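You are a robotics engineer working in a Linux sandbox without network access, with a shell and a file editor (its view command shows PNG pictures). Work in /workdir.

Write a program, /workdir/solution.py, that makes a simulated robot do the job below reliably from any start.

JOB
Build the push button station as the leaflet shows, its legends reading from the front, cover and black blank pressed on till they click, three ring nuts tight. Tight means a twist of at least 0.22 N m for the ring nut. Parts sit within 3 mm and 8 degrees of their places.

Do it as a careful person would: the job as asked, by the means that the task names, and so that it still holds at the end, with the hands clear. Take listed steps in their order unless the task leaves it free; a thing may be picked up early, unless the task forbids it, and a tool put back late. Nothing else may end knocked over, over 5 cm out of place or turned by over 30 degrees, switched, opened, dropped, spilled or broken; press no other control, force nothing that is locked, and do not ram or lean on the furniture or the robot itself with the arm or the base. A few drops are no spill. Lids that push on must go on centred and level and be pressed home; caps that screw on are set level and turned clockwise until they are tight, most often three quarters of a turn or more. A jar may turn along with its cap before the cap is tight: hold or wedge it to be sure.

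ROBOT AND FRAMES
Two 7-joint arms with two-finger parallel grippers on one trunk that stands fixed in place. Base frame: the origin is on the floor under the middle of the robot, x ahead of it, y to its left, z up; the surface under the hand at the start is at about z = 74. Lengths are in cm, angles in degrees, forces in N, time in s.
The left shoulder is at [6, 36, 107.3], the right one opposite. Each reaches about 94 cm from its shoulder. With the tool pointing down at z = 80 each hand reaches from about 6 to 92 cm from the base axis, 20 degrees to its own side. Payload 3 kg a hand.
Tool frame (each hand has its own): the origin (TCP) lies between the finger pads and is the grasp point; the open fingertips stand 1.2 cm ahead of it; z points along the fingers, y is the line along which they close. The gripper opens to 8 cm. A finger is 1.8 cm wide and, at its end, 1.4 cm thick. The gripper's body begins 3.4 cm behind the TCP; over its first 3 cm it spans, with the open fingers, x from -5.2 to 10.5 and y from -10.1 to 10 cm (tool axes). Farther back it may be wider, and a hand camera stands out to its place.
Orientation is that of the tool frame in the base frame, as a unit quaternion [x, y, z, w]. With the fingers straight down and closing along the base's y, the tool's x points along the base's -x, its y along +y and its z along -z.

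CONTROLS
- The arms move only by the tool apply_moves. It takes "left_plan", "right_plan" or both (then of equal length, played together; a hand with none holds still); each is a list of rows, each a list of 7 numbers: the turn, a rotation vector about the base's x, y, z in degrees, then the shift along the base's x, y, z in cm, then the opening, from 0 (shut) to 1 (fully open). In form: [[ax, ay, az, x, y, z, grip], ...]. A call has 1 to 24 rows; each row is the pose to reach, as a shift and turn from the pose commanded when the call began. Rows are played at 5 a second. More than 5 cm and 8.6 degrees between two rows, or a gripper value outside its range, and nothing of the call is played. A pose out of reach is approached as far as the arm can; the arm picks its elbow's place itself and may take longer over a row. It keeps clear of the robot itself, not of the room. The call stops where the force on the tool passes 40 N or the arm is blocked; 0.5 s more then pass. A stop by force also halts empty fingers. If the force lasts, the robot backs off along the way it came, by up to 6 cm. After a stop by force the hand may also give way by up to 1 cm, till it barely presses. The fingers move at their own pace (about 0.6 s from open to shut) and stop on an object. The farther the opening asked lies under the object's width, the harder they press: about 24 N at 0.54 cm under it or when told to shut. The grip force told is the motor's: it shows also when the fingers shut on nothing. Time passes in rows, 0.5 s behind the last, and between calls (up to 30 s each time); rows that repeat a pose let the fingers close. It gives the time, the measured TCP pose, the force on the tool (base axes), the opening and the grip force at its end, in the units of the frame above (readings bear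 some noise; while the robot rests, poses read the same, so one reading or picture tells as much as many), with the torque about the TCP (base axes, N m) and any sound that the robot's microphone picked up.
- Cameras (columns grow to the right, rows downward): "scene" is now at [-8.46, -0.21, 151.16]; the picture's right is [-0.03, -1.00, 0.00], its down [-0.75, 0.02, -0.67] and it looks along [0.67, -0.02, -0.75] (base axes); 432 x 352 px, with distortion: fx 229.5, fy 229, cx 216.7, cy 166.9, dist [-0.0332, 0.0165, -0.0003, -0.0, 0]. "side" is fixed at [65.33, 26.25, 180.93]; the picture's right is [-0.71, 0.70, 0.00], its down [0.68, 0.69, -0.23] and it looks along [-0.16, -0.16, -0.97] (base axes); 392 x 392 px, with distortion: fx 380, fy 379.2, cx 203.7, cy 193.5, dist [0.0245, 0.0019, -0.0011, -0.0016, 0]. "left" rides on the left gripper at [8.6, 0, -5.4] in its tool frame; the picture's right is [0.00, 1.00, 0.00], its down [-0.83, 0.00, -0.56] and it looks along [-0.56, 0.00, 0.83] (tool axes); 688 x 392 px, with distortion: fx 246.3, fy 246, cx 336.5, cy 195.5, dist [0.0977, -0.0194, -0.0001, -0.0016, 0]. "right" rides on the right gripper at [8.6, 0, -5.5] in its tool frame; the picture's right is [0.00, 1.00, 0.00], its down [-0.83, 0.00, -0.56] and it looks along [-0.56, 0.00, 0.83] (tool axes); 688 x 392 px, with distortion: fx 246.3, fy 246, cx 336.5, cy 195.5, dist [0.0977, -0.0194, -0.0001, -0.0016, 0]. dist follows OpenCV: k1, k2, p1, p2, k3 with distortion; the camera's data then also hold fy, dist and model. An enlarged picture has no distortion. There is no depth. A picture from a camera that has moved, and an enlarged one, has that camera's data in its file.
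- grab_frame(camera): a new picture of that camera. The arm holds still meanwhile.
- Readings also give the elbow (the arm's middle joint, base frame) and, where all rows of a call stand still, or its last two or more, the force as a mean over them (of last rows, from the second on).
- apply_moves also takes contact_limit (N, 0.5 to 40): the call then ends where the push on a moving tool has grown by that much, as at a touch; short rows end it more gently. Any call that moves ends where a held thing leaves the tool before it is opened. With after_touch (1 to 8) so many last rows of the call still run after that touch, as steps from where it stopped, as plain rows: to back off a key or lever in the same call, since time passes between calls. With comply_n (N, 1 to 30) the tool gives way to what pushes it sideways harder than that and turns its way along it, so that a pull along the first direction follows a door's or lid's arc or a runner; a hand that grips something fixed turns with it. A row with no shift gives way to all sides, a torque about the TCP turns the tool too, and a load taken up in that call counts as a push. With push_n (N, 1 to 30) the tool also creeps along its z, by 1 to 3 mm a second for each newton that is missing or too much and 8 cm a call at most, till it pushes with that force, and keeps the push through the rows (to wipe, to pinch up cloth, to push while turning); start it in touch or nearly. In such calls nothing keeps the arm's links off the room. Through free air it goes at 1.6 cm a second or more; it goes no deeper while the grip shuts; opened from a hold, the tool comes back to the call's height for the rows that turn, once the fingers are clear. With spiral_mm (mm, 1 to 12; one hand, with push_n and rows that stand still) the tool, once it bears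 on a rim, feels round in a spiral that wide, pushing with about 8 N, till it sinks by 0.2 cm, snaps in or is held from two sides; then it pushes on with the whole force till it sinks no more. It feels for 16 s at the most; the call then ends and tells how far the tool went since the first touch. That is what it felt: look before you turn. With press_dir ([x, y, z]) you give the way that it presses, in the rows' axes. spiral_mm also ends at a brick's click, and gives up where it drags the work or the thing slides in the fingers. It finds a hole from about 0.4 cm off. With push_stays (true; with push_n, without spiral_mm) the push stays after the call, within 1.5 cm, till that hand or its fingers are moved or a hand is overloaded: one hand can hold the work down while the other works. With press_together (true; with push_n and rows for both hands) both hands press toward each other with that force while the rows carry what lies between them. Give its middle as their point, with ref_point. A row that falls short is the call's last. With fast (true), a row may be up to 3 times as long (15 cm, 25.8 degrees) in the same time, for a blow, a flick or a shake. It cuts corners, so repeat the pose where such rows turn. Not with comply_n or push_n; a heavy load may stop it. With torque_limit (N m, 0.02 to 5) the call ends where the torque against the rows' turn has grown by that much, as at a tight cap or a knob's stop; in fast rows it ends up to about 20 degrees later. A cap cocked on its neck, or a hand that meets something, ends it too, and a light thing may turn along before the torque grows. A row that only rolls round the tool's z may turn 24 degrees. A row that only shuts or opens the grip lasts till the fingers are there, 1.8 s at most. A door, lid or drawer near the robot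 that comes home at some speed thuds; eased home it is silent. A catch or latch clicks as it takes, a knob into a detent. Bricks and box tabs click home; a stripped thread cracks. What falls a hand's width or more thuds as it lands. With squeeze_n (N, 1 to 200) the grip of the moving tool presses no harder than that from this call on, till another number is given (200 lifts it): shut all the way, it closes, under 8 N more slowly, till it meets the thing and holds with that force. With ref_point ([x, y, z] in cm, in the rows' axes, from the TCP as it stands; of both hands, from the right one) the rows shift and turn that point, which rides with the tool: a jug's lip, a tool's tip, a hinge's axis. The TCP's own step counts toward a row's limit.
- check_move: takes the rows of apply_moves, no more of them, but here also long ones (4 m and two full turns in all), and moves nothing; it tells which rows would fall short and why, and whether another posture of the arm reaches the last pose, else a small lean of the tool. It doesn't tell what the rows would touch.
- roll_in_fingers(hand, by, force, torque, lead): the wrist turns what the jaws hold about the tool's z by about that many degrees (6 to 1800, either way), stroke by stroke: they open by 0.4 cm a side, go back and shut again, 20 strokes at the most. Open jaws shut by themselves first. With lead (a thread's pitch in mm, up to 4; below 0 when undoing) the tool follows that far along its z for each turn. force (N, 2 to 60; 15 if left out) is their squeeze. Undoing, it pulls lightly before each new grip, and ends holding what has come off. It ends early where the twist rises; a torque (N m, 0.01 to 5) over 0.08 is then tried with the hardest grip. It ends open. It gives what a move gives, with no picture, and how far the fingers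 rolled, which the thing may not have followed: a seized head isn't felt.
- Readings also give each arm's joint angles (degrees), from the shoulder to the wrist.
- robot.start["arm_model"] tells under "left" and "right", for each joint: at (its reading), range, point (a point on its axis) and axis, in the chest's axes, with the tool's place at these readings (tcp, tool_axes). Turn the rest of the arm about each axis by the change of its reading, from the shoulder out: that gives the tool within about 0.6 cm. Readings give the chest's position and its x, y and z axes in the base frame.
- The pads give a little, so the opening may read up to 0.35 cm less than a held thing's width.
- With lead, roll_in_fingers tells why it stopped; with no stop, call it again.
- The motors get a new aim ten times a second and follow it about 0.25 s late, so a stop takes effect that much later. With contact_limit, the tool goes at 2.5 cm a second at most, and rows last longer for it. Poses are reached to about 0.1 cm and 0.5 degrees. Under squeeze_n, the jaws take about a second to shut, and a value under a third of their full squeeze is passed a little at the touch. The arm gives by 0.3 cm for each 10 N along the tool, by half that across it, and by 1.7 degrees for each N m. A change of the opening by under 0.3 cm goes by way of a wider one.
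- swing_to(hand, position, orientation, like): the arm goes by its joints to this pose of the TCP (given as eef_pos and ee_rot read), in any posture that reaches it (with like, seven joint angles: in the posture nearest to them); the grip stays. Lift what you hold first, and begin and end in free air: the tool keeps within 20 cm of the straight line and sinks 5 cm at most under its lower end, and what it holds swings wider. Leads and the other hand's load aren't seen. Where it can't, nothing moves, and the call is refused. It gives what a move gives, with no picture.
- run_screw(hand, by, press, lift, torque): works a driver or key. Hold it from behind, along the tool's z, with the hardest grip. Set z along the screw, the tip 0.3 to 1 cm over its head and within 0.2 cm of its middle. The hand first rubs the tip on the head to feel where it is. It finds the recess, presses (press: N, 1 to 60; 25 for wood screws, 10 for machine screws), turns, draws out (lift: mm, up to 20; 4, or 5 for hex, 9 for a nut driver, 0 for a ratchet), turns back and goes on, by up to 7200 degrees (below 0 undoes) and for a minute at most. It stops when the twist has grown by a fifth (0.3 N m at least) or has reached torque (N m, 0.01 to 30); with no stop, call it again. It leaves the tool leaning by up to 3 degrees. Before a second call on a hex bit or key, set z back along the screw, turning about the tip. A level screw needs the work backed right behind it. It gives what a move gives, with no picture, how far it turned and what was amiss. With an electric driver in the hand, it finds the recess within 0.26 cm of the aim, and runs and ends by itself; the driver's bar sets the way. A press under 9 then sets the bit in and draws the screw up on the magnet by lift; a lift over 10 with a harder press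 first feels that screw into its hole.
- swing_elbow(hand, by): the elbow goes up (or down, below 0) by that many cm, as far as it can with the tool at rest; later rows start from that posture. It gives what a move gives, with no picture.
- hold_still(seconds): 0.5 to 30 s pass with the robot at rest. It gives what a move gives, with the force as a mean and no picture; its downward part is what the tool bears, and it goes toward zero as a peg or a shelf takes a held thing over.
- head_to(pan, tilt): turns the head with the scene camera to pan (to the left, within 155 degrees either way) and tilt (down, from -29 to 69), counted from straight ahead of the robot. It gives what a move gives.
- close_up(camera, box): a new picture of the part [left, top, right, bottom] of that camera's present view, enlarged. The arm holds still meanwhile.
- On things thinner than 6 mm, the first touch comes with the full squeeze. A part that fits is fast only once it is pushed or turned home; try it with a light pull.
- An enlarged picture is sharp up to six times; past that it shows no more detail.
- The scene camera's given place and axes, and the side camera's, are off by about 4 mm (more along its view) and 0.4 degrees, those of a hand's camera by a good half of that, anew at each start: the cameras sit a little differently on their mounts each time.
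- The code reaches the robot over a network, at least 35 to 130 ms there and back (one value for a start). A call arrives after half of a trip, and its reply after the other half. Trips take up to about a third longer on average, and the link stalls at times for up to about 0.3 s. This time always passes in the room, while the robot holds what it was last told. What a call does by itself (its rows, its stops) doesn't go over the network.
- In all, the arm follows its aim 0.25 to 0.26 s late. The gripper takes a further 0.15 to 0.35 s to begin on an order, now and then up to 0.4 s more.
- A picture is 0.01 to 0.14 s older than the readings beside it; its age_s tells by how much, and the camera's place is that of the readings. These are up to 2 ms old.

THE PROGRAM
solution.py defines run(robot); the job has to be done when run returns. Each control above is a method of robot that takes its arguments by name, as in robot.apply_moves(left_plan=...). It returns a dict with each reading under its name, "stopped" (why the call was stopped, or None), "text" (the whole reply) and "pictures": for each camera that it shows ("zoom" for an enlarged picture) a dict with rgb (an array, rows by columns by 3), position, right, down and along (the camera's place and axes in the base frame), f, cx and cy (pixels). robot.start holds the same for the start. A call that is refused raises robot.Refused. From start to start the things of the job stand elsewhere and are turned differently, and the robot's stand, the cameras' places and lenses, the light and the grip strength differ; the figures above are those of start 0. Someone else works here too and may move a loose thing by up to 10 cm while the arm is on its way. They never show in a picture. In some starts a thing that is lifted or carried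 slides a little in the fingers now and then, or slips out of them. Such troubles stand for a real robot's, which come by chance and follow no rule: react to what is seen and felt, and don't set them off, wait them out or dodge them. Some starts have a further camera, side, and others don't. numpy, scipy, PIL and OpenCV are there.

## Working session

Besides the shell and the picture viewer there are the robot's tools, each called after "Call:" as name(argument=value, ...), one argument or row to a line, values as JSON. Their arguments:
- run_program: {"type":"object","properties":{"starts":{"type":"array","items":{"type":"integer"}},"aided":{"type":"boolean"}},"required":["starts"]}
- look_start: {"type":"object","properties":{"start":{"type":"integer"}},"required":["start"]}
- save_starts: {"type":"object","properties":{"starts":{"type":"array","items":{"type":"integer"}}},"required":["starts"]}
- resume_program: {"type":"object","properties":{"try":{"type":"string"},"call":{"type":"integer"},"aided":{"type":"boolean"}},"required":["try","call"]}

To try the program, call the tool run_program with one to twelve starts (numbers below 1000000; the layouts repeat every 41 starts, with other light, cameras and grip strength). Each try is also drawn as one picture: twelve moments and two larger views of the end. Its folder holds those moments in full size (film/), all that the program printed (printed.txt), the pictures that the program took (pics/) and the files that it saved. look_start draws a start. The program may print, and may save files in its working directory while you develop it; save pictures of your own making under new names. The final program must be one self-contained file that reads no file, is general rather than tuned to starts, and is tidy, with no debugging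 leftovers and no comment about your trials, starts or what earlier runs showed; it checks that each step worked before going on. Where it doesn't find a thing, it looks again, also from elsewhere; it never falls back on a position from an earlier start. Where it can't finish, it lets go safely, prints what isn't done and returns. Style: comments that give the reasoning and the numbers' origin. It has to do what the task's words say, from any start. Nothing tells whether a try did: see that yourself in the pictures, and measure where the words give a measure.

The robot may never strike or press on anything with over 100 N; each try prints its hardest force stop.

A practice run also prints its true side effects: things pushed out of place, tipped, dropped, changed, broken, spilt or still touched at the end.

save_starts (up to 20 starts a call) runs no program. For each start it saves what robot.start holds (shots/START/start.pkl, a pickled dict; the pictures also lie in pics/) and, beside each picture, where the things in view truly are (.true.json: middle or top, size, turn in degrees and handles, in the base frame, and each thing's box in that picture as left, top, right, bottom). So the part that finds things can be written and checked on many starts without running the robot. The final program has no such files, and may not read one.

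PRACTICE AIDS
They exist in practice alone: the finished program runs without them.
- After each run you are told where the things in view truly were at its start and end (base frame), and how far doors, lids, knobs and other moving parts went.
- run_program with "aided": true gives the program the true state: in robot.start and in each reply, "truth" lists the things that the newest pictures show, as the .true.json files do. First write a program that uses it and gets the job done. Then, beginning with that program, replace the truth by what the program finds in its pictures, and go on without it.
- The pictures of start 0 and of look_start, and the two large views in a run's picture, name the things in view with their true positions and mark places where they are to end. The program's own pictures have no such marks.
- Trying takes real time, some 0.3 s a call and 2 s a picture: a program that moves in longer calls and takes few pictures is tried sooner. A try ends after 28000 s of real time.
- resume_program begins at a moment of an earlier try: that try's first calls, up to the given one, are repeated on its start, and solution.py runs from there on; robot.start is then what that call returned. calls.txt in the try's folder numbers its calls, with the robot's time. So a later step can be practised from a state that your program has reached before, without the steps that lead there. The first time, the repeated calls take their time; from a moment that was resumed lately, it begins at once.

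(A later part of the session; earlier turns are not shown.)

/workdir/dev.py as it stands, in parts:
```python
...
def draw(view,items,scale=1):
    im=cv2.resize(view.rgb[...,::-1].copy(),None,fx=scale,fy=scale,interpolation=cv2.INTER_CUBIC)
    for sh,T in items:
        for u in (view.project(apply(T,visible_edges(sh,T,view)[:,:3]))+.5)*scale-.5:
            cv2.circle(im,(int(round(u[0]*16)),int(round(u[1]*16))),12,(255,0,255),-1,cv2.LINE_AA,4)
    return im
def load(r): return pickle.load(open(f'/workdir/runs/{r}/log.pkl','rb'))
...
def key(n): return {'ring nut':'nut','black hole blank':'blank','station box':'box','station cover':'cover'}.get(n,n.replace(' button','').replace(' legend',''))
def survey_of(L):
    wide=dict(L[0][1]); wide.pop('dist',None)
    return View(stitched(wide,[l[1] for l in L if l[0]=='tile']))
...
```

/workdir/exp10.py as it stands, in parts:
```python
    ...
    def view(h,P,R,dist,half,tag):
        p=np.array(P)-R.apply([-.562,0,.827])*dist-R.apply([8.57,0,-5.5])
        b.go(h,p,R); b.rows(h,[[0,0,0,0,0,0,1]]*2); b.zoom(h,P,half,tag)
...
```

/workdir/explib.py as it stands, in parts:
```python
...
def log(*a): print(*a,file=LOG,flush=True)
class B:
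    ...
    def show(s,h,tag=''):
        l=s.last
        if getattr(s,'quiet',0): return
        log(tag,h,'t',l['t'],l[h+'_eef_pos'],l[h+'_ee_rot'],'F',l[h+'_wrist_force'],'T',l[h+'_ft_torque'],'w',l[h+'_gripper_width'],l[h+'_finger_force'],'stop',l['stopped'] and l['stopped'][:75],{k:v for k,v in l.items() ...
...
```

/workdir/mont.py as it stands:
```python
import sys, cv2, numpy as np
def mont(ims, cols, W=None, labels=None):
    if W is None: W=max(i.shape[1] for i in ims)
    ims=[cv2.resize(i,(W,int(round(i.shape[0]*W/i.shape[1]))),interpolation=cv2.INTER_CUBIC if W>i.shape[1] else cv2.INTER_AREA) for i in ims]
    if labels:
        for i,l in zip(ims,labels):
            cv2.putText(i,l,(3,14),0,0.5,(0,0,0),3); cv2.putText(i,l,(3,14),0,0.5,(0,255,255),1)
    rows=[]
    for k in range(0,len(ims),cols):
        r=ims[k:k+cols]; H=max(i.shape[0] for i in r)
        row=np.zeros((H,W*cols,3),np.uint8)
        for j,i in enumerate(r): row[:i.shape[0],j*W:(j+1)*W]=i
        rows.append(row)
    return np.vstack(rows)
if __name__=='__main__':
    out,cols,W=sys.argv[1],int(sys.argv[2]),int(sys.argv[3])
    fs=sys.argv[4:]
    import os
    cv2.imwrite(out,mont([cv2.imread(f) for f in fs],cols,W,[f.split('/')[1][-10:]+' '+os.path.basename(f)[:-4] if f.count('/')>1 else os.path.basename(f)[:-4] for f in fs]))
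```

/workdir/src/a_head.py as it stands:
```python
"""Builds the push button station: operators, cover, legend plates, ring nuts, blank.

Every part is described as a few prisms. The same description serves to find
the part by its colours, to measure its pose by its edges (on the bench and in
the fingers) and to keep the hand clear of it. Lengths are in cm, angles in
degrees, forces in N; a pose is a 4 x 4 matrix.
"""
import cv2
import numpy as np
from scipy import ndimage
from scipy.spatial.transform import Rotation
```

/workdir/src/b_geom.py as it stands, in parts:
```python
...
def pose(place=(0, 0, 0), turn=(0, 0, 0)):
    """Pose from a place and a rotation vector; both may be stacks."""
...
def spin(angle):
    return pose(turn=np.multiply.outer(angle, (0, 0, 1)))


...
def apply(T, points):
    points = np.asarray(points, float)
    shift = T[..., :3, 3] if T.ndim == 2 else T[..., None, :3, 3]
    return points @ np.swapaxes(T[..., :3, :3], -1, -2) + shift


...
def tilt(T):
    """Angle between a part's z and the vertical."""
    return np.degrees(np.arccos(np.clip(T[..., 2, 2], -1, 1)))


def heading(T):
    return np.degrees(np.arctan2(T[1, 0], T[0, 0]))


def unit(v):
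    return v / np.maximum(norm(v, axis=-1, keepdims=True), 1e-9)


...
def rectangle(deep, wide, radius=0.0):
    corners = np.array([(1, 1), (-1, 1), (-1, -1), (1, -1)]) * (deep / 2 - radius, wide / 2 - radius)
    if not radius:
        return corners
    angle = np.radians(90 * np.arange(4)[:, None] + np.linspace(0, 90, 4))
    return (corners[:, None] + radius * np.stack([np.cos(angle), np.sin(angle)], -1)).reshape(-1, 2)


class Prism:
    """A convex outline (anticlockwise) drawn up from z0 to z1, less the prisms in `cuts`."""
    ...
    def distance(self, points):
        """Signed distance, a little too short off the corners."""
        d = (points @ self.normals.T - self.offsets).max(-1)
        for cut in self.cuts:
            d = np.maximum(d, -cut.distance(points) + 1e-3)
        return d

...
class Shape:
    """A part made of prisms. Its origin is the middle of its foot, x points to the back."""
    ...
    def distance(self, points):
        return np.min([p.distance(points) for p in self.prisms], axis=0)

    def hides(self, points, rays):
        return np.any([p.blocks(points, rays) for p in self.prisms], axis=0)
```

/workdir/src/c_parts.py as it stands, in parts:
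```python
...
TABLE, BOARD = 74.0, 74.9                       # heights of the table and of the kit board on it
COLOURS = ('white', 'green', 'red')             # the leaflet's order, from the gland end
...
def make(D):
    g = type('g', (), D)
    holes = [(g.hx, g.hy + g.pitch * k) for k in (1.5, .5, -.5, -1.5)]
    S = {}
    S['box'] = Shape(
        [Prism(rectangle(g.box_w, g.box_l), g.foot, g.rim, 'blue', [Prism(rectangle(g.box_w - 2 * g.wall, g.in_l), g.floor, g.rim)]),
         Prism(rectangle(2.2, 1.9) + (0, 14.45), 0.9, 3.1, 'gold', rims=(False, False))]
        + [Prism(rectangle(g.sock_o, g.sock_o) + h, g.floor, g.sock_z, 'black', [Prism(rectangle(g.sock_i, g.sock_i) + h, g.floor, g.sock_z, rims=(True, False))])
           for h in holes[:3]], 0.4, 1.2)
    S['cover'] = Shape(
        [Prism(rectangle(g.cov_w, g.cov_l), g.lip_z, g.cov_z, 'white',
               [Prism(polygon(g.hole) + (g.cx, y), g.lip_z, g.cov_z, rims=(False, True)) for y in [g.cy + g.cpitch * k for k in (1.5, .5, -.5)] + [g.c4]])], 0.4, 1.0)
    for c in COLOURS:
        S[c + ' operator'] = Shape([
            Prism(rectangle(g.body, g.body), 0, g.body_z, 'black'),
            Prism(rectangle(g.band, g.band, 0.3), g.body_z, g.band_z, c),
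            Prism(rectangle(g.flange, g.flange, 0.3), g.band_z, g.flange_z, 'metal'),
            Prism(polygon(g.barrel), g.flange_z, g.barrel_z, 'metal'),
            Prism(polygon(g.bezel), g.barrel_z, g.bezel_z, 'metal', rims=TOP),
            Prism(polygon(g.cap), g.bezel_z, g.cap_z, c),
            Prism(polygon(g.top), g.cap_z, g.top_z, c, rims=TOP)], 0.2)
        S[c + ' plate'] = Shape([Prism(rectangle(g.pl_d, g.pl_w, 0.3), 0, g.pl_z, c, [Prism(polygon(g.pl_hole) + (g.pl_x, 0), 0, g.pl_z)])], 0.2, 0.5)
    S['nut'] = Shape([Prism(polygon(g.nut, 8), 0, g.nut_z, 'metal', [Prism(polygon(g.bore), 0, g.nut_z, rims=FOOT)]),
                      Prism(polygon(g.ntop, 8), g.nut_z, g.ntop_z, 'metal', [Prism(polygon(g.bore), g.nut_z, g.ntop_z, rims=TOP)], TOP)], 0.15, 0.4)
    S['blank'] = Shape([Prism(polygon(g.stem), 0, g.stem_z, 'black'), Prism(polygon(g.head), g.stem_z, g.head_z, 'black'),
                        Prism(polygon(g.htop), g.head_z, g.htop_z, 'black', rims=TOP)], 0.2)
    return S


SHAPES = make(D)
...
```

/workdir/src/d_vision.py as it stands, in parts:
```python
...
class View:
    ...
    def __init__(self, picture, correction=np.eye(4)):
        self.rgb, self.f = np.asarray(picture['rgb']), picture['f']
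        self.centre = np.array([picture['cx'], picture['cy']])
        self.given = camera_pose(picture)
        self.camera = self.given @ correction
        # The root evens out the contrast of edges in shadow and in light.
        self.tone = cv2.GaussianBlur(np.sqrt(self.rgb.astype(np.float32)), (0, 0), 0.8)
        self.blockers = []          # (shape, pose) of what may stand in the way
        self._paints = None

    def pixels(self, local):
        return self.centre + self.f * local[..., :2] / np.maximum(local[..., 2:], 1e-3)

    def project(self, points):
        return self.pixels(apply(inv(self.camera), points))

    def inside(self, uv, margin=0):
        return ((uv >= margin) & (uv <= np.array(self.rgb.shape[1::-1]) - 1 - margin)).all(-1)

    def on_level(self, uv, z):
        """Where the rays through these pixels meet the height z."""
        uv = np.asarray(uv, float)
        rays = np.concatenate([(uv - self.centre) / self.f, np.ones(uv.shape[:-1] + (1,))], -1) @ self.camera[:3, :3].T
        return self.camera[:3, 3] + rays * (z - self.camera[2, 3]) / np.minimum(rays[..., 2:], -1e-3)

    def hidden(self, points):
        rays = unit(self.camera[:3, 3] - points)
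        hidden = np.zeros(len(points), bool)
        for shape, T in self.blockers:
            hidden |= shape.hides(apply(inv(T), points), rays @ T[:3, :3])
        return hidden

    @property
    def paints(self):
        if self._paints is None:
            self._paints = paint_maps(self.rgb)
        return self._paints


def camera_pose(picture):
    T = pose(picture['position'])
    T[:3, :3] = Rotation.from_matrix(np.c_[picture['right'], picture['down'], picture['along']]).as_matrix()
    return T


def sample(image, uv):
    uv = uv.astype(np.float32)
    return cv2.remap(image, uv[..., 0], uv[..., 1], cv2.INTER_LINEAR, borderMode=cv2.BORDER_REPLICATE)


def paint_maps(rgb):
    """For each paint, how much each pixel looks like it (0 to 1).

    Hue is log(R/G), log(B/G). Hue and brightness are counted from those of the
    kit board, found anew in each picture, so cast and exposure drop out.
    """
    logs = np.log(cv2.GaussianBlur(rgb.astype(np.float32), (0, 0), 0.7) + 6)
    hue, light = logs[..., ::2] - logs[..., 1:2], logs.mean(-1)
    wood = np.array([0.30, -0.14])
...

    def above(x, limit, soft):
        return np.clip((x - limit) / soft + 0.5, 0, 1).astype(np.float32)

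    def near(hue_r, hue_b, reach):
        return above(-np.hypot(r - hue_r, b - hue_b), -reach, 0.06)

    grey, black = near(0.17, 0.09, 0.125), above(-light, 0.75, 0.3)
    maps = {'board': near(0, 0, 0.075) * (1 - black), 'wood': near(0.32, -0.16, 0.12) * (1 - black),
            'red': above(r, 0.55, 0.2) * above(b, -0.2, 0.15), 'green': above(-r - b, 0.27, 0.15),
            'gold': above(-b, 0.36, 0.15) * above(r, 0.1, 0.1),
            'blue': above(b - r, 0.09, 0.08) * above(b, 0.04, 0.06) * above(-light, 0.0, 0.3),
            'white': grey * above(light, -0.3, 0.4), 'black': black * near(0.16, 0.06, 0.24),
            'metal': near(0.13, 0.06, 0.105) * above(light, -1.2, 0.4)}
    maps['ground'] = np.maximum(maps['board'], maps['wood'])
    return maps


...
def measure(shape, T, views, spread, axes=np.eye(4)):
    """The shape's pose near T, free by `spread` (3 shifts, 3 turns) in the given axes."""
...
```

View /workdir/tmp/m.png

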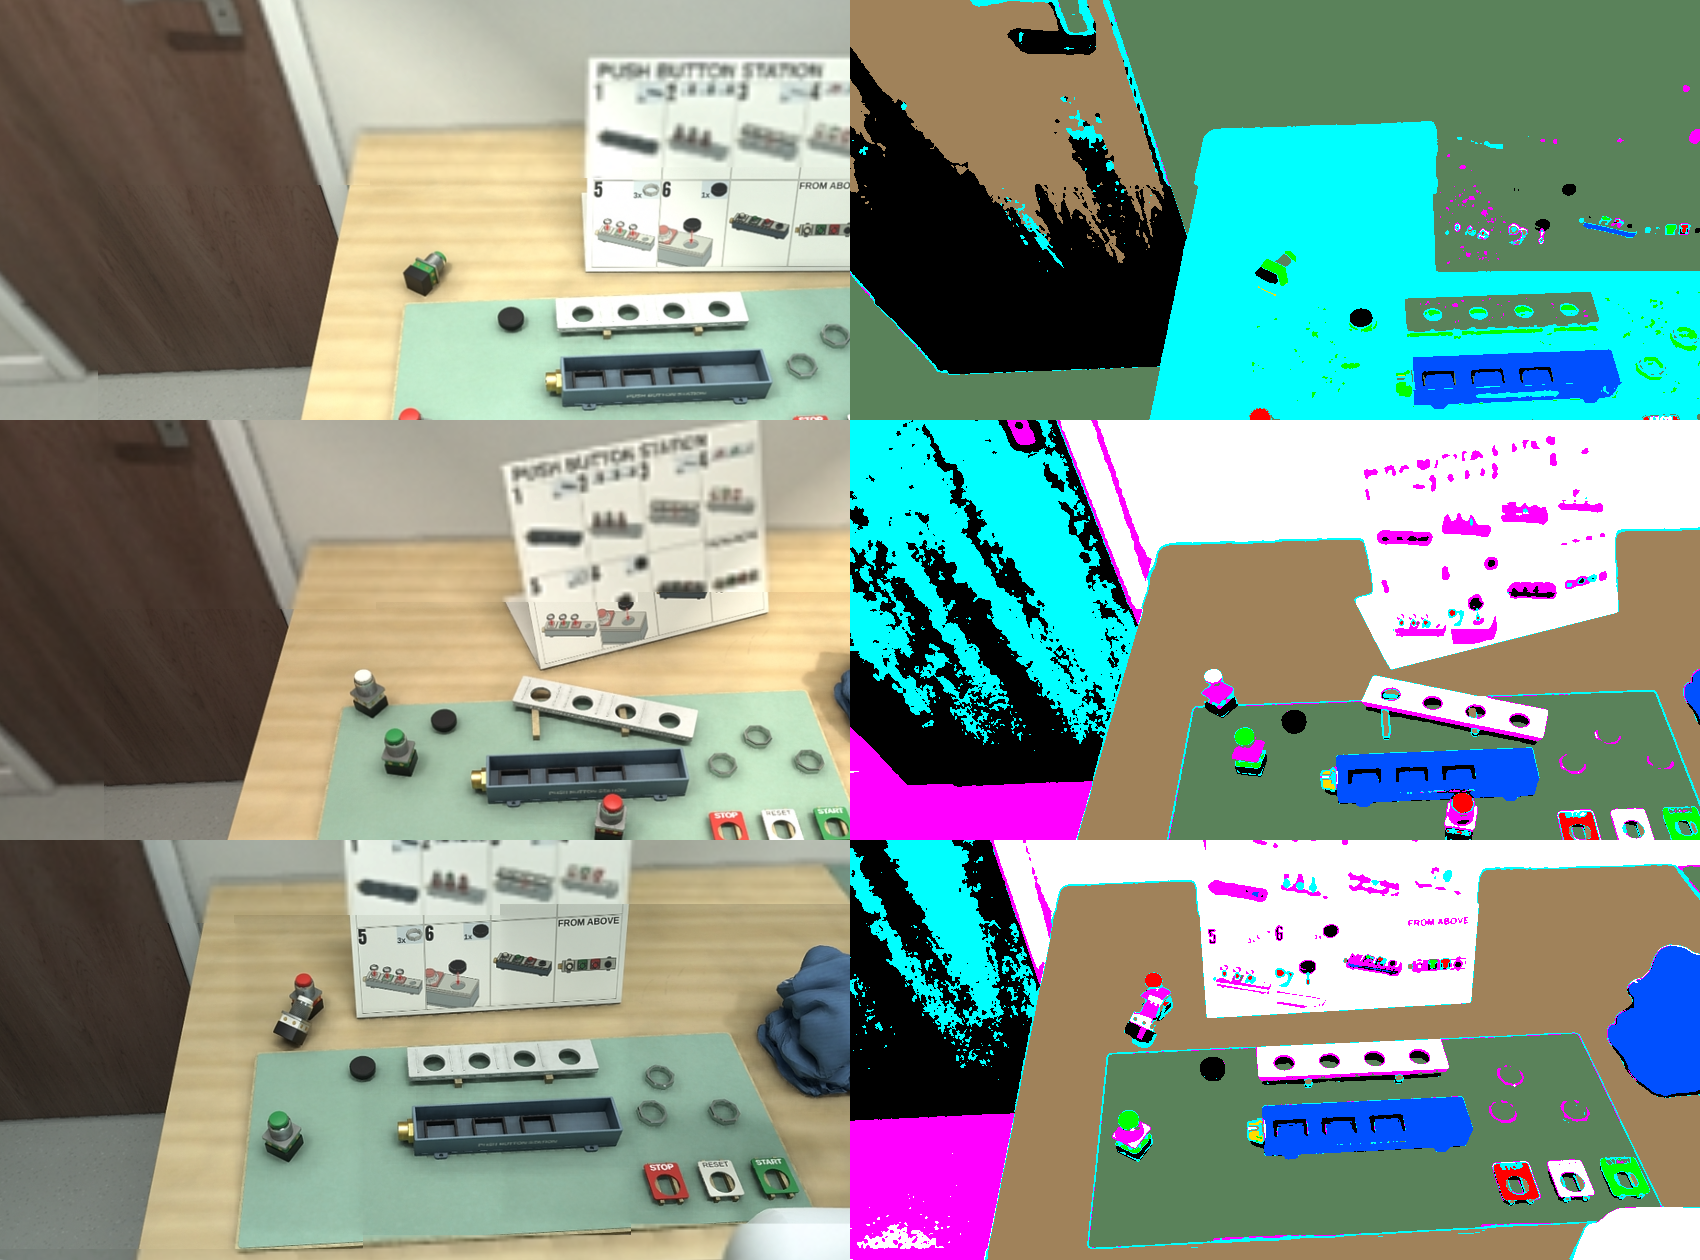

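```bash
cd /workdir; python3 - <<'E'
s=open('src/d_vision.py').read()
a=s.index("def paint_maps"); b=s.index("    def above(")
s=s[:a]+'''def paint_maps(view):
    """For each paint, how much each pixel looks like it (0 to 1).

    Hue is log(R/G), log(B/G). Hue and brightness are counted from those of the
    kit board, found anew in each picture, so cast and exposure drop out.
    """
    logs = np.log(cv2.GaussianBlur(view.rgb.astype(np.float32), (0, 0), 0.7) + 6)
    hue, light = logs[..., ::2] - logs[..., 1:2], logs.mean(-1)
    grid = np.moveaxis(np.indices(light.shape)[::-1, ::4, ::4], 0, -1)
    usable = in_bounds(view.on_level(grid, TABLE)) & ((view.rgb.max(-1) < 248) & (light > 4))[::4, ::4]
    hues, lights = hue[::4, ::4][usable], light[::4, ::4][usable]
    # Board and table vote for the board's hue; casts stay within about 0.06 of the usual one.
    votes = np.r_[hues, hues - (0.30, -0.14)] - (-0.18, -0.135)
    bins = np.arange(-0.2, 0.21, 0.01)
    middles = np.stack(np.meshgrid(bins[1:] - 0.005, bins[1:] - 0.005, indexing='ij'), -1)
    tally = ndimage.gaussian_filter(np.histogram2d(*votes.T, (bins, bins))[0], 2) + 1e-6
    best = middles.reshape(-1, 2)[(tally * np.exp(-(middles ** 2).sum(-1) / 2 / 0.06 ** 2)).argmax()]
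    voters = np.r_[lights, lights - 0.12][norm(votes - best, axis=1) < 0.05]
    r, b = np.moveaxis(hue - best - (-0.18, -0.135), -1, 0)
    light = light - (np.median(voters) if len(voters) else 5.0)
    # A nut mirrors the board, and shows only as darker than the 7 cm around it.
    window = min(int(view.f * 3.5 / (1.3 * (view.camera[2, 3] - TABLE))), 120) * 2 + 1
    around = cv2.medianBlur(np.clip(light * 60 + 150, 0, 255).astype(np.uint8), window) / 60 - 2.5

'''+s[b:]
s=s.replace("self._paints = paint_maps(self.rgb)","self._paints = paint_maps(self)")
s=s.replace("""    maps['ground'] = np.maximum(maps['board'], maps['wood'])
""","""    shaded = above(around - light, 0.15, 0.15)
    maps['ground'] = np.maximum(maps['board'], maps['wood'])
    maps['mirror'] = np.maximum(shaded * near(0.1, 0, 0.22) * above(light, -1.3, 0.3), maps['metal'])
    maps['bare'] = maps['ground'] * (1 - shaded)
""")
s=s.replace("def camera_pose(","""def in_bounds(points):
    \"\"\"Whether points lie on the part of the bench that the arms can work on.\"\"\"
    return ((points[..., :2] > (20, -68)) & (points[..., :2] < (92, 52))).all(-1)


def camera_pose(""")
open('src/d_vision.py','w').write(s)
s=open('src/c_parts.py').read()
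s=s.replace("g.nut_z, 'metal'","g.nut_z, 'mirror'").replace("g.ntop_z, 'metal'","g.ntop_z, 'mirror'")
s=s.replace("    return S\n","    S['leaflet'] = Shape([Prism(rectangle(29.7, 42), 0, 0.1, 'white')], 0.8, 1.5)\n    return S\n")
open('src/c_parts.py','w').write(s)
E
cat > src/e_find.py <<'E'

# ---------------------------------------------------------------- finding by colour

DIRECTIONS = unit(np.random.default_rng(1).normal(size=(400, 3)))


class Finder:
    """Finds a shape by how well its paints, and the bench around it, match a picture.

    leans: the angles about its y at which it may rest; stand: the height of its rails.
    """

    def __init__(self, shape, leans=(0,), stand=0.0, rim='ground'):
        self.shape, self.leans, self.stand = shape, np.array(leans, float), stand
        skin, paint = shape.skin, shape.paint
        if rim:
            # A strip of bench round the part and in its holes tells it from larger things.
            rest = pose(turn=(0, leans[0], 0))
            corners = apply(rest, shape.corners)
            step = 0.3 + shape.radius / 20
            axes = [np.arange(low - 3 * step, high + 3 * step, step) for low, high in zip(corners.min(0), corners.max(0))]
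            bench = apply(inv(rest), np.stack(np.meshgrid(*axes[:2], corners[:, 2].min()), -1).reshape(-1, 3))
            away = shape.distance(bench + rest[2, :3] * shape.middle[2] * 1.5)
            bench = bench[(away > 0.5 * step) & (away < 2 * step)]
            skin = np.r_[skin, np.c_[bench, np.tile((*rest[2, :3], step ** 2), (len(bench), 1))]]
            paint = np.r_[paint, [rim] * len(bench)]
        # The area that each point shows from each direction, nothing where the part hides it.
        shown = np.maximum(DIRECTIONS @ skin[:, 3:6].T, 0) * skin[:, 6]
        way, point = np.nonzero(shown)
        shown[way, point] *= ~shape.hides(skin[point, :3], DIRECTIONS[way])
        used = shown.any(0)
        self.points, self.shown = skin[used, :3], shown[:, used]
        self.names, self.paint = np.unique(paint[used], return_inverse=True)

    def poses(self, rows, level):
        """Rows of x, y (of the middle), heading and lean, as poses resting on the bench."""
        T = spin(rows[:, 2]) @ pose(turn=np.outer(rows[:, 3], (0, 1, 0)))
        low = (self.shape.corners @ T[:, 2, :3].T).min(0)
        middle = T[:, :3, :3] @ self.shape.middle
        return at(T, np.c_[rows[:, :2] - middle[:, :2], level + self.stand - low])

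    def weigh(self, T, view, maps):
        """For a stack of poses, each point's area and how well its paint matches."""
        local = inv(view.camera) @ T
        eye = inv(local)[:, :3, 3] - self.shape.middle
        uv = view.pixels(apply(local, self.points))
        u, v = np.moveaxis(np.clip(np.round(uv), 0, np.array(maps.shape[:0:-1]) - 1).astype(int), -1, 0)
        return self.shown[(eye @ DIRECTIONS.T).argmax(1)], np.where(view.inside(uv), maps[self.paint, v, u], 0.4)

    def maps(self, view, known=()):
        """The paint maps, where what is known already counts neither for nor against."""
        maps = np.stack([view.paints[name] for name in self.names])
        for shape, T in known:
            mask = np.zeros(maps.shape[1:], np.uint8)
            for prism in shape.prisms:
                corners = apply(inv(view.camera) @ T, [(*xy, z) for xy in prism.outline for z in (prism.z0, prism.z1)])
                if corners[:, 2].min() > 1:
                    cv2.fillConvexPoly(mask, cv2.convexHull(np.round(view.pixels(corners)).astype(np.int32)), 1)
            mask = cv2.dilate(mask, np.ones((3, 3))) > 0
            for k, name in enumerate(self.names):
                if name in shape.paint or name in ('metal', 'mirror', 'black', 'white'):
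                    maps[k][mask] = np.minimum(maps[k][mask], 0.3)
                elif name in ('ground', 'bare'):
                    maps[k][mask] = 0.5
        return maps

    def match(self, T, view, maps=None):
        """How well the paints match at T: the geometric mean over the paints that show."""
        area, fit = (a[0] for a in self.weigh(T[None], view, self.maps(view) if maps is None else maps))
        total = np.bincount(self.paint, area)
        shares = (np.bincount(self.paint, area * fit) / (total + 1e-9))[total > 0.04 * total.sum()]
        return np.prod(shares) ** (1 / len(shares))

    def search(self, view, known=(), near=None, within=None, tries=5):
        """The likeliest poses in the view, best first, each with its match."""
        rng = np.random.default_rng(0)
        maps = self.maps(view, known)
        # Seeds are the places on the bench around which all the paints are present.
        grid = np.stack(np.meshgrid(np.arange(16, 100, 0.5), np.arange(-72, 56, 0.5), indexing='ij'), -1)

        def plan(image, z):
            uv = view.project(np.dstack([grid, np.full(grid.shape[:2], z)]))
            return sample(image, uv) * view.inside(uv)

        height = self.poses(np.array([[0, 0, 0, self.leans[0]]]), BOARD)[0, 2] @ (*self.shape.middle, 1)
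        blur = min(self.shape.radius * 0.8, 6)
        heat = np.prod([ndimage.gaussian_filter(plan(m, height), blur) for m in maps], axis=0)
        heat *= in_bounds(grid) if near is None else norm(grid - near[:2], axis=-1) < within
        peaks = np.argwhere((heat == ndimage.maximum_filter(heat, 7)) & (heat > 0.03 * heat.max()))
        board, wood = (ndimage.gaussian_filter(plan(view.paints[name], BOARD), 3) for name in ('board', 'wood'))

        def placed(rows):
            i, j = np.clip((rows[:, :2] - grid[0, 0]) * 2, 0, np.array(board.shape) - 1).astype(int).T
            return self.poses(rows, np.where(board[i, j] > wood[i, j], BOARD, TABLE))

        found = []
        for i, j in sorted(peaks, key=lambda p: -heat[tuple(p)])[:tries]:
            wander = np.array([0.3, 0.3, 0, 0]) * self.shape.radius + (0, 0, 20, np.ptp(self.leans) / 6)
            rows = np.c_[grid[i, j] + rng.normal(size=(900, 2)) * wander[:2],
                         rng.uniform(-180, 180, 900), rng.choice(self.leans, 900)]
            for keep in (60, 30, 15, 8, 4, 2, 1):
                area, fit = self.weigh(placed(rows), view, maps)
                best = rows[np.argsort(-(area * (2 * fit - 1)).sum(1))[:keep]]
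                wander = wander * 0.62
                rows = np.r_[best, best[rng.integers(keep, size=300)] + rng.normal(size=(300, 4)) * wander]
                rows[:, 3] = np.clip(rows[:, 3], self.leans.min(), self.leans.max())
            T = placed(best)[0]
            if all(norm(apply(T, self.shape.middle) - apply(other, self.shape.middle)) > 2.5 for _, other in found):
                found.append((self.match(T, view, maps), T))
        return sorted(found, key=lambda f: -f[0])


def finder(name, made={}):
    if name not in made:
        settings = {'operator': dict(leans=(0, 0, 0, 20, 40, 60, 89, 89, 89), rim=None),
                    'leaflet': dict(leans=(-63,)), 'cover': dict(stand=0.8), 'plate': dict(stand=0.9),
                    'nut': dict(rim='bare')}
        made[name] = Finder(SHAPES[name], **settings.get(name.split()[-1], {}))
    return made[name]

E
cat > tmp/t9.py <<'E'
from dev import *
ims=[]
for r in ('013_start9','013_start14','012_start16','013_start0','012_start18','012_start5'):
    L=load(r); v=survey_of(L); known=[]; TT={(key(t['name']),tuple(t['centre'])):t for l in L for t in l[3]}; out=''; t0=time.time()
    for n in ['leaflet','box','cover']+[c+' operator' for c in COLOURS[::-1]]+[c+' plate' for c in COLOURS]+['blank','nut']:
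        f=finder(n).search(v,known,tries=8 if n=='nut' else 4); k=3 if n=='nut' else 1
        for m,T in f[:k]:
            known.append((SHAPES[n],T)); c=apply(T,SHAPES[n].middle)
            d=min(norm(np.array(t[1][:2])-c[:2]) for t in TT if t[0]==n)
            out+=f'{n[:7]} {m:.2f} d{d:.1f}'+(f' t{tilt(T):.0f}' if 'oper' in n else '')+(f' h{heading(T):.0f}' if n in('cover','box','leaflet','red plate') else '')+'; '
        out+='(%.2f) '%(f[k][0] if len(f)>k else 0)
    print(r,round(time.time()-t0),out)
    u=v.project([52,-8,75]).astype(int); ims.append(draw(v,known)[u[1]-300:u[1]+200,u[0]-380:u[0]+380])
cv2.imwrite('tmp/m.png',mont(ims,2))
E
./py tmp/t9.py
```

```text
013_start9 6 leaflet 0.95 d1.9 h-1; (0.45) box 0.69 d1.1 h0; (0.00) cover 0.89 d1.3 h-0; (0.76) red ope 0.93 d0.6 t0; (0.49) green o 0.65 d0.7 t76; (0.00) white o 0.90 d56.2 t89; (0.86) white p 0.95 d1.1; (0.80) green p 0.59 d3.2; (0.29) red pla 0.83 d1.1 h-0; (0.30) blank 0.99 d0.9; (0.00) nut 0.97 d1.0; nut 0.96 d1.0; nut 0.95 d1.0; (0.75) 
013_start14 4 leaflet 0.53 d8.3 h-14; (0.06) box 0.00 d23.0 h-77; (0.00) cover 0.81 d18.1 h17; (0.68) red ope 0.94 d0.5 t3; (0.59) green o 0.43 d0.7 t3; (0.27) white o 0.96 d40.8 t23; (0.90) white p 0.76 d22.8; (0.64) green p 0.86 d0.4; (0.22) red pla 0.77 d0.3 h87; (0.23) blank 1.00 d0.8; (0.76) nut 0.96 d0.5; nut 0.96 d0.5; nut 0.92 d0.6; (0.83) 
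012_start16 4 leaflet 0.97 d3.9 h4; (0.79) box 0.00 d20.9 h82; (0.00) cover 0.86 d1.3 h0; (0.62) red ope 0.61 d2.5 t8; (0.42) green o 0.84 d1.9 t0; (0.32) white o 0.90 d38.1 t88; (0.81) white p 0.64 d9.7; (0.62) green p 0.87 d1.4; (0.29) red pla 0.86 d1.3 h1; (0.32) blank 0.79 d12.2; (0.17) nut 0.97 d1.8; nut 0.96 d1.6; nut 0.96 d1.8; (0.75) 
013_start0 4 leaflet 0.91 d3.1 h-17; (0.35) box 0.00 d1.6 h-180; (0.00) cover 0.81 d0.1 h-0; (0.51) red ope 0.67 d0.3 t1; (0.65) green o 0.57 d0.4 t70; (0.38) white o 0.95 d77.5 t74; (0.92) white p 0.90 d0.3; (0.69) green p 0.86 d0.4; (0.31) red pla 0.75 d0.4 h2; (0.31) blank 1.00 d0.4; (0.46) nut 0.94 d0.3; nut 0.94 d0.5; nut 0.80 d2.3; (0.73) 
012_start18 4 leaflet 0.94 d3.6 h-3; (0.00) box 0.66 d1.0 h-1; (0.26) cover 0.81 d0.8 h-166; (0.36) red ope 0.86 d0.6 t0; (0.56) green o 0.80 d1.2 t10; (0.00) white o 0.99 d52.1 t89; (0.97) white p 0.96 d0.8; (0.75) green p 0.87 d1.0; (0.24) red pla 0.84 d0.7 h0; (0.29) blank 0.98 d1.0; (0.53) nut 0.97 d1.2; nut 0.97 d1.3; nut 0.92 d1.2; (0.75) 
012_start5 4 leaflet 0.98 d2.9 h-1; (0.91) box 0.00 d1.3 h180; (0.00) cover 0.82 d0.8 h171; (0.55) red ope 0.86 d0.6 t3; (0.57) green o 0.66 d0.7 t4; (0.00) white o 1.00 d54.2 t74; (0.92) white p 0.95 d0.2; (0.72) green p 0.86 d0.4; (0.31) red pla 0.86 d0.2 h-2; (0.31) blank 0.98 d0.7; (0.74) nut 0.95 d0.6; nut 0.94 d0.6; nut 0.93 d0.6; (0.65) 
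```

View /workdir/tmp/m.png

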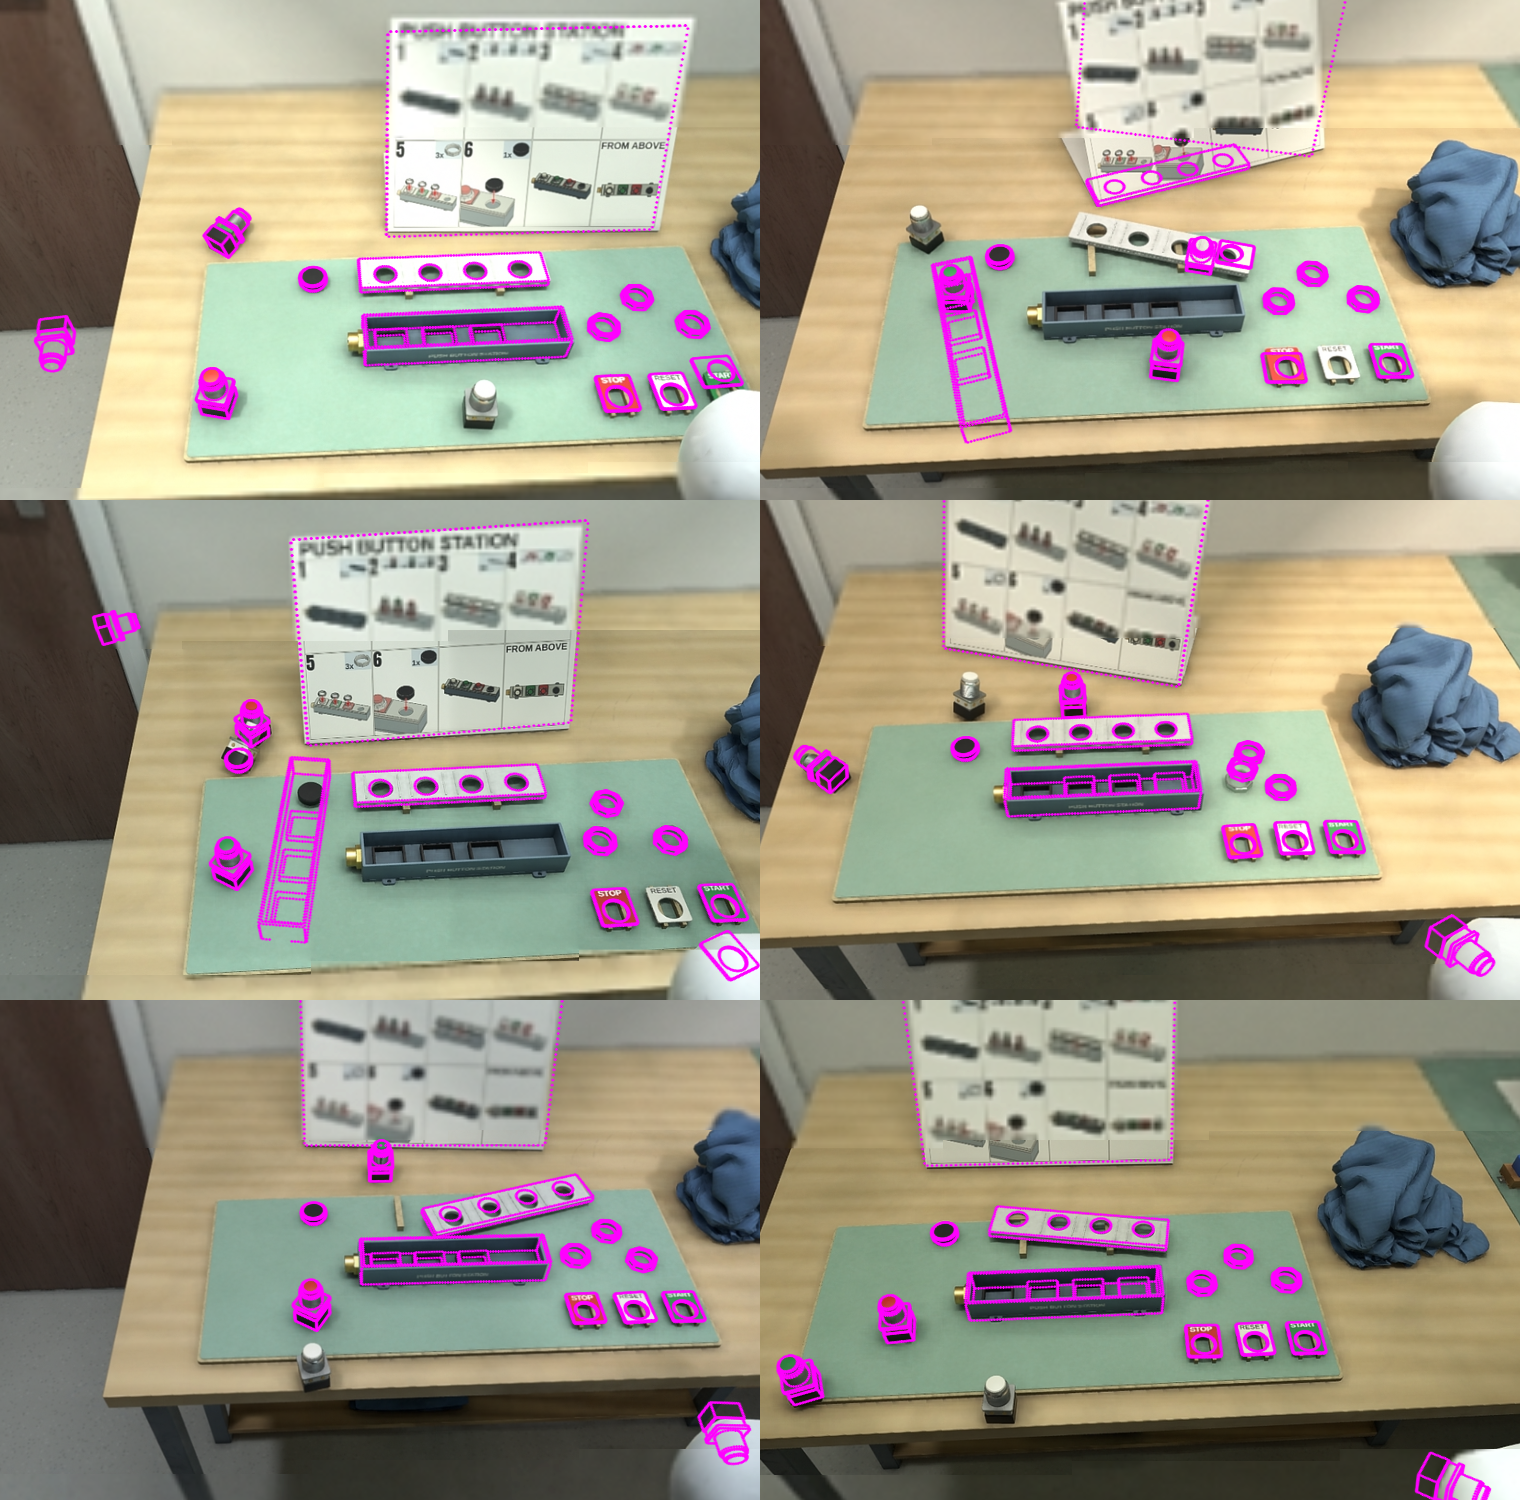

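```bash
cd /workdir; python3 - <<'E'
s=open('src/e_find.py').read()
s=s.replace("def __init__(self, shape, leans=(0,), stand=0.0, rim='ground'):","def __init__(self, shape, leans=(0,), headings=180, stand=0.0, rim='ground'):")
s=s.replace("        skin, paint = shape.skin, shape.paint\n","        self.headings = headings\n        skin, paint = shape.skin, shape.paint\n")
s=s.replace("rng.uniform(-180, 180, 900)","rng.uniform(-1, 1, 900) * self.headings")
s=s.replace("""        self.names, self.paint = np.unique(paint[used], return_inverse=True)
""","""        self.names, self.paint = np.unique(paint[used], return_inverse=True)
        areas = np.bincount(self.paint, self.shown.sum(0))
        self.main = areas > 0.06 * areas.sum()      # the paints that have to be there
""")
s=s.replace("""        heat = np.prod([ndimage.gaussian_filter(plan(m, height), blur) for m in maps], axis=0)
""","""        heat = np.prod([ndimage.gaussian_filter(plan(m, height), blur) for m in maps[self.main]], axis=0)
        heat *= ndimage.gaussian_filter(plan(view.paints['ground'], height), self.shape.radius + 5) > 0.22
""")
s=s.replace("""        total = np.bincount(self.paint, area)
        shares = (np.bincount(self.paint, area * fit) / (total + 1e-9))[total > 0.04 * total.sum()]
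""","""        shares = (np.bincount(self.paint, area * fit) / (np.bincount(self.paint, area) + 0.3))[self.main]
""")
s=s.replace("the geometric mean over the paints that show","the geometric mean over the main paints")
s=s.replace("dict(leans=(-63,))","dict(leans=(-63,), headings=40)")
s=s.replace("'metal', 'mirror', 'black', 'white'):","'metal', 'mirror', 'black', 'white', 'print'):")
s+='''
def sight(name, view, known=(), near=None, within=None, tries=5):
    """Finds by colour, then checks and refines by edges; gives (score, pose), best first."""
    kind, shape, search = name.split()[-1], SHAPES[name], finder(name)
    maps = search.maps(view, known)
    candidates = search.search(view, known, near, within, tries)
    # Colour alone hardly tells these parts from themselves turned about.
    turns = {'box': (0, 180), 'cover': (0, 180), 'plate': (0, 90, 180, 270), 'nut': (0, 22.5)}.get(kind, (0,))
    spread = {'operator': (0.3, 0.3, 0.3, 7, 7, 7), 'cover': (0.4, 0.4, 0.4, 2, 2, 1.5), 'box': (0.4, 0.4, 0.01, 0.01, 0.01, 1.5),
              'leaflet': (1, 1, 0.01, 0.5, 0.5, 2)}.get(kind, (0.3, 0.3, 0.25, 0.5, 0.5, 8))
    found = []
    for match, T in candidates:
        if match > max(0.3, 0.65 * candidates[0][0]):
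            options = [measure(shape, T @ spin(turn), [view], spread) for turn in turns]
            found.append(max(((search.match(T, view, maps) * quality, T) for T, quality in options), key=lambda f: f[0]))
    return sorted(found, key=lambda f: -f[0])

'''
open('src/e_find.py','w').write(s)
s=open('src/d_vision.py').read()
s=s.replace("    maps['bare']","    maps['print'] = 1 - maps['ground']\n    maps['bare']")
open('src/d_vision.py','w').write(s)
s=open('src/c_parts.py').read()
s=s.replace("0, 0.1, 'white')","0, 0.1, 'print')").replace("g.sock_z, 'black'","g.sock_z, 'blue'")
open('src/c_parts.py','w').write(s)
s=open('tmp/t9.py').read().replace("finder(n).search(v,known,","sight(n,v,known,")
open('tmp/t9.py','w').write(s)
E
./py tmp/t9.py
```

```text
013_start9 8 leaflet 0.38 d1.1 h-3; (0.38) box 0.62 d0.8 h-0; (0.07) cover 0.73 d0.9 h-1; (0.11) red ope 0.57 d0.8 t1; (0.00) green o 0.36 d0.7 t87; (0.00) white o 0.17 d41.9 t90; (0.15) white p 0.21 d41.1; (0.18) green p 0.20 d2.5; (0.00) red pla 0.59 d1.0 h-0; (0.00) blank 0.71 d0.8; (0.00) nut 0.59 d1.1; nut 0.57 d1.1; nut 0.54 d1.1; (0.32) 
013_start14 8 leaflet 0.60 d1.2 h18; (0.10) box 0.58 d1.8 h180; (0.12) cover 0.67 d1.4 h-17; (0.06) red ope 0.62 d0.5 t1; (0.00) green o 0.52 d0.7 t2; (0.00) white o 0.21 d76.2 t67; (0.18) white p 0.13 d17.4; (0.07) green p 0.62 d0.6; (0.00) red pla 0.62 d0.5 h-0; (0.00) blank 0.73 d0.7; (0.17) nut 0.58 d0.5; nut 0.54 d0.5; nut 0.54 d0.6; (0.33) 
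012_start16 7 leaflet 0.73 d4.1 h1; (0.20) box 0.62 d1.6 h0; (0.16) cover 0.78 d1.0 h0; (0.10) red ope 0.32 d2.5 t2; (0.00) green o 0.48 d1.6 t2; (0.00) white o 0.23 d27.2 t58; (0.10) white p 0.14 d86.8; (0.08) green p 0.61 d1.3; (0.00) red pla 0.64 d1.2 h0; (0.00) blank 0.71 d2.0; (0.25) nut 0.57 d1.5; nut 0.56 d1.5; nut 0.52 d1.5; (0.29) 
013_start0 6 leaflet 0.66 d2.4 h-17; (0.00) box 0.65 d0.4 h-0; (0.13) cover 0.70 d0.0 h-0; (0.00) red ope 0.37 d0.2 t1; (0.00) green o 0.43 d0.5 t88; (0.13) white o 0.19 d77.3 t85; (0.18) white p 0.72 d0.2; (0.24) green p 0.61 d0.3; (0.00) red pla 0.57 d0.2 h-1; (0.00) blank 0.71 d0.4; (0.00) nut 0.57 d0.3; nut 0.54 d0.5; nut 0.27 d11.2; (0.27) 
012_start18 6 leaflet 0.55 d5.0 h-5; (0.00) box 0.61 d0.8 h-1; (0.15) cover 0.55 d1.0 h16; (0.00) red ope 0.58 d0.6 t2; (0.00) green o 0.50 d1.2 t9; (0.00) white o 0.13 d67.6 t100; (0.12) white p 0.75 d0.8; (0.35) green p 0.58 d0.9; (0.00) red pla 0.58 d0.7 h-1; (0.00) blank 0.71 d0.9; (0.00) nut 0.56 d1.0; nut 0.56 d1.1; nut 0.51 d1.1; (0.31) 
012_start5 7 leaflet 0.65 d3.4 h-1; (0.13) box 0.68 d0.5 h-0; (0.23) cover 0.68 d0.5 h171; (0.10) red ope 0.55 d0.6 t1; (0.00) green o 0.40 d0.7 t1; (0.00) white o 0.53 d0.5 t1; (0.15) white p 0.82 d0.2; (0.00) green p 0.59 d0.2; (0.00) red pla 0.67 d0.3 h-0; (0.00) blank 0.71 d0.6; (0.17) nut 0.54 d0.5; nut 0.51 d0.4; nut 0.51 d0.4; (0.21) 
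```

```bash
cd /workdir; python3 - <<'E'
s=open('src/e_find.py').read()
s=s.replace("""        areas = np.bincount(self.paint, self.shown.sum(0))
        self.main = areas > 0.06 * areas.sum()      # the paints that have to be there
""","""        say = np.sqrt(np.bincount(self.paint, self.shown.sum(0)))
        self.say = say / say.sum()                  # a small paint, like the gland's brass, still counts
""")
s=s.replace("""        heat = np.prod([ndimage.gaussian_filter(plan(m, height), blur) for m in maps[self.main]], axis=0)
        heat *= ndimage.gaussian_filter(plan(view.paints['ground'], height), self.shape.radius + 5) > 0.22
""","""        heat = np.prod([ndimage.gaussian_filter((plan(m, height) > 0.5) * 1.0, blur)
                        for m in maps[self.say > 0.15]], axis=0)
        heat *= ndimage.gaussian_filter(plan(view.paints['ground'], height), self.shape.radius + 5) > 0.22
        heat *= plan(view.bench, TABLE) > 0.5
""")
s=s.replace("""        shares = (np.bincount(self.paint, area * fit) / (np.bincount(self.paint, area) + 0.3))[self.main]
        return np.prod(shares) ** (1 / len(shares))
""","""        shares = np.bincount(self.paint, area * fit) / (np.bincount(self.paint, area) + 0.3)
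        return np.prod((shares + 0.005) ** self.say)
""").replace("the geometric mean over the main paints","a geometric mean, so that none may be missing")
open('src/e_find.py','w').write(s)
s=open('src/d_vision.py').read()
s=s.replace("shaded = above(around - light, 0.15, 0.15)","shaded = above(abs(around - light), 0.15, 0.15)").replace("shows only as darker than","shows only as darker or lighter than")
s=s.replace("""        self._paints = None

""","\n").replace("""    @property
    def paints(self):
        if self._paints is None:
            self._paints = paint_maps(self)
        return self._paints
""","""    @cached_property
    def paints(self):
        return paint_maps(self)

    @cached_property
    def bench(self):
        \"\"\"1 within the outline of the table top.\"\"\"
        grid = np.moveaxis(np.indices(self.rgb.shape[:2])[::-1], 0, -1)
        ground = (self.paints['ground'] > 0.5) & in_bounds(self.on_level(grid, TABLE))
        ground = cv2.morphologyEx(ground.astype(np.uint8), cv2.MORPH_OPEN, np.ones((7, 7)))
        labels, _ = ndimage.label(ground)
        sizes = np.bincount(labels.ravel(), ground.ravel())
        mask = np.zeros(ground.shape, np.float32)
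        if ground.any():
            cv2.fillConvexPoly(mask, cv2.convexHull(grid[(sizes > 0.05 * sizes.max())[labels]].astype(np.int32)), 1)
        return mask
""")
open('src/d_vision.py','w').write(s)
s=open('src/a_head.py').read().replace("import cv2","from functools import cached_property, lru_cache\n\nimport cv2")
open('src/a_head.py','w').write(s)
s=open('src/e_find.py').read()
a=s.index("def finder("); b=s.index("def sight")
s=s[:a]+'''@lru_cache(None)
def finder(name):
    settings = {'operator': dict(leans=(0, 0, 0, 20, 40, 60, 89, 89, 89), rim=None),
                'leaflet': dict(leans=(-63,), headings=40), 'cover': dict(stand=0.8), 'plate': dict(stand=0.9),
                'nut': dict(rim='bare')}
    return Finder(SHAPES[name], **settings.get(name.split()[-1], {}))


'''+s[b:]
open('src/e_find.py','w').write(s)
s=open('tmp/t9.py').read().replace("['blank','nut']","['blank','nut','nut','nut']").replace("tries=8 if n=='nut' else 4); k=3 if n=='nut' else 1","tries=6); k=1")
open('tmp/t9.py','w').write(s)
E
./py tmp/t9.py
```

```text
013_start9 11 leaflet 0.46 d1.1 h-3; (0.10) box 0.52 d0.8 h-0; (0.08) cover 0.74 d0.9 h-1; (0.46) red ope 0.57 d0.8 t1; (0.00) green o 0.35 d0.7 t87; (0.00) white o 0.63 d0.8 t1; (0.20) white p 0.79 d1.1; (0.17) green p 0.18 d2.5; (0.00) red pla 0.62 d1.0 h-0; (0.00) blank 0.72 d0.8; (0.16) nut 0.58 d1.1; (0.57) nut 0.57 d1.1; (0.55) nut 0.55 d1.1; (0.17) 
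013_start14 9 leaflet 0.62 d1.2 h18; (0.17) box 0.50 d0.6 h-0; (0.08) cover 0.72 d0.7 h-18; (0.44) red ope 0.62 d0.5 t1; (0.00) green o 0.51 d0.7 t2; (0.00) white o 0.52 d0.9 t2; (0.12) white p 0.18 d55.9; (0.10) green p 0.61 d0.5; (0.00) red pla 0.62 d0.6 h-0; (0.00) blank 0.74 d0.7; (0.16) nut 0.59 d0.5; (0.55) nut 0.55 d0.5; (0.55) nut 0.55 d0.5; (0.26) 
012_start16 9 leaflet 0.73 d4.1 h1; (0.11) box 0.54 d1.6 h0; (0.08) cover 0.79 d1.0 h0; (0.11) red ope 0.31 d2.4 t2; (0.00) green o 0.46 d1.6 t2; (0.00) white o 0.19 d23.8 t45; (0.11) white p 0.12 d74.8; (0.00) green p 0.61 d1.3; (0.00) red pla 0.64 d1.2 h0; (0.00) blank 0.73 d2.0; (0.28) nut 0.57 d1.5; (0.56) nut 0.56 d1.6; (0.53) nut 0.53 d1.5; (0.30) 
013_start0 8 leaflet 0.68 d2.4 h-17; (0.62) box 0.54 d0.4 h-0; (0.07) cover 0.72 d0.1 h-0; (0.00) red ope 0.34 d0.2 t2; (0.00) green o 0.42 d0.3 t89; (0.00) white o 0.45 d0.1 t14; (0.11) white p 0.76 d0.2; (0.07) green p 0.61 d0.3; (0.00) red pla 0.60 d0.2 h-1; (0.00) blank 0.71 d0.5; (0.14) nut 0.60 d0.4; (0.58) nut 0.57 d0.3; (0.53) nut 0.53 d0.5; (0.28) 
012_start18 8 leaflet 0.57 d5.0 h-5; (0.46) box 0.50 d0.9 h-1; (0.09) cover 0.56 d1.0 h16; (0.00) red ope 0.57 d0.6 t3; (0.00) green o 0.49 d1.2 t9; (0.00) white o 0.63 d0.4 t2; (0.09) white p 0.10 d74.6; (0.00) green p 0.58 d0.9; (0.00) red pla 0.62 d0.7 h-1; (0.00) blank 0.72 d0.9; (0.15) nut 0.57 d1.0; (0.57) nut 0.57 d1.2; (0.52) nut 0.52 d1.2; (0.28) 
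012_start5 8 leaflet 0.67 d3.4 h-1; (0.18) box 0.58 d0.5 h-0; (0.07) cover 0.72 d0.5 h171; (0.11) red ope 0.55 d0.6 t1; (0.00) green o 0.37 d0.7 t2; (0.00) white o 0.52 d0.5 t1; (0.12) white p 0.84 d0.2; (0.08) green p 0.59 d0.2; (0.00) red pla 0.68 d0.3 h-0; (0.00) blank 0.72 d0.6; (0.16) nut 0.53 d0.5; (0.53) nut 0.54 d0.5; (0.53) nut 0.53 d0.5; (0.15) 
```

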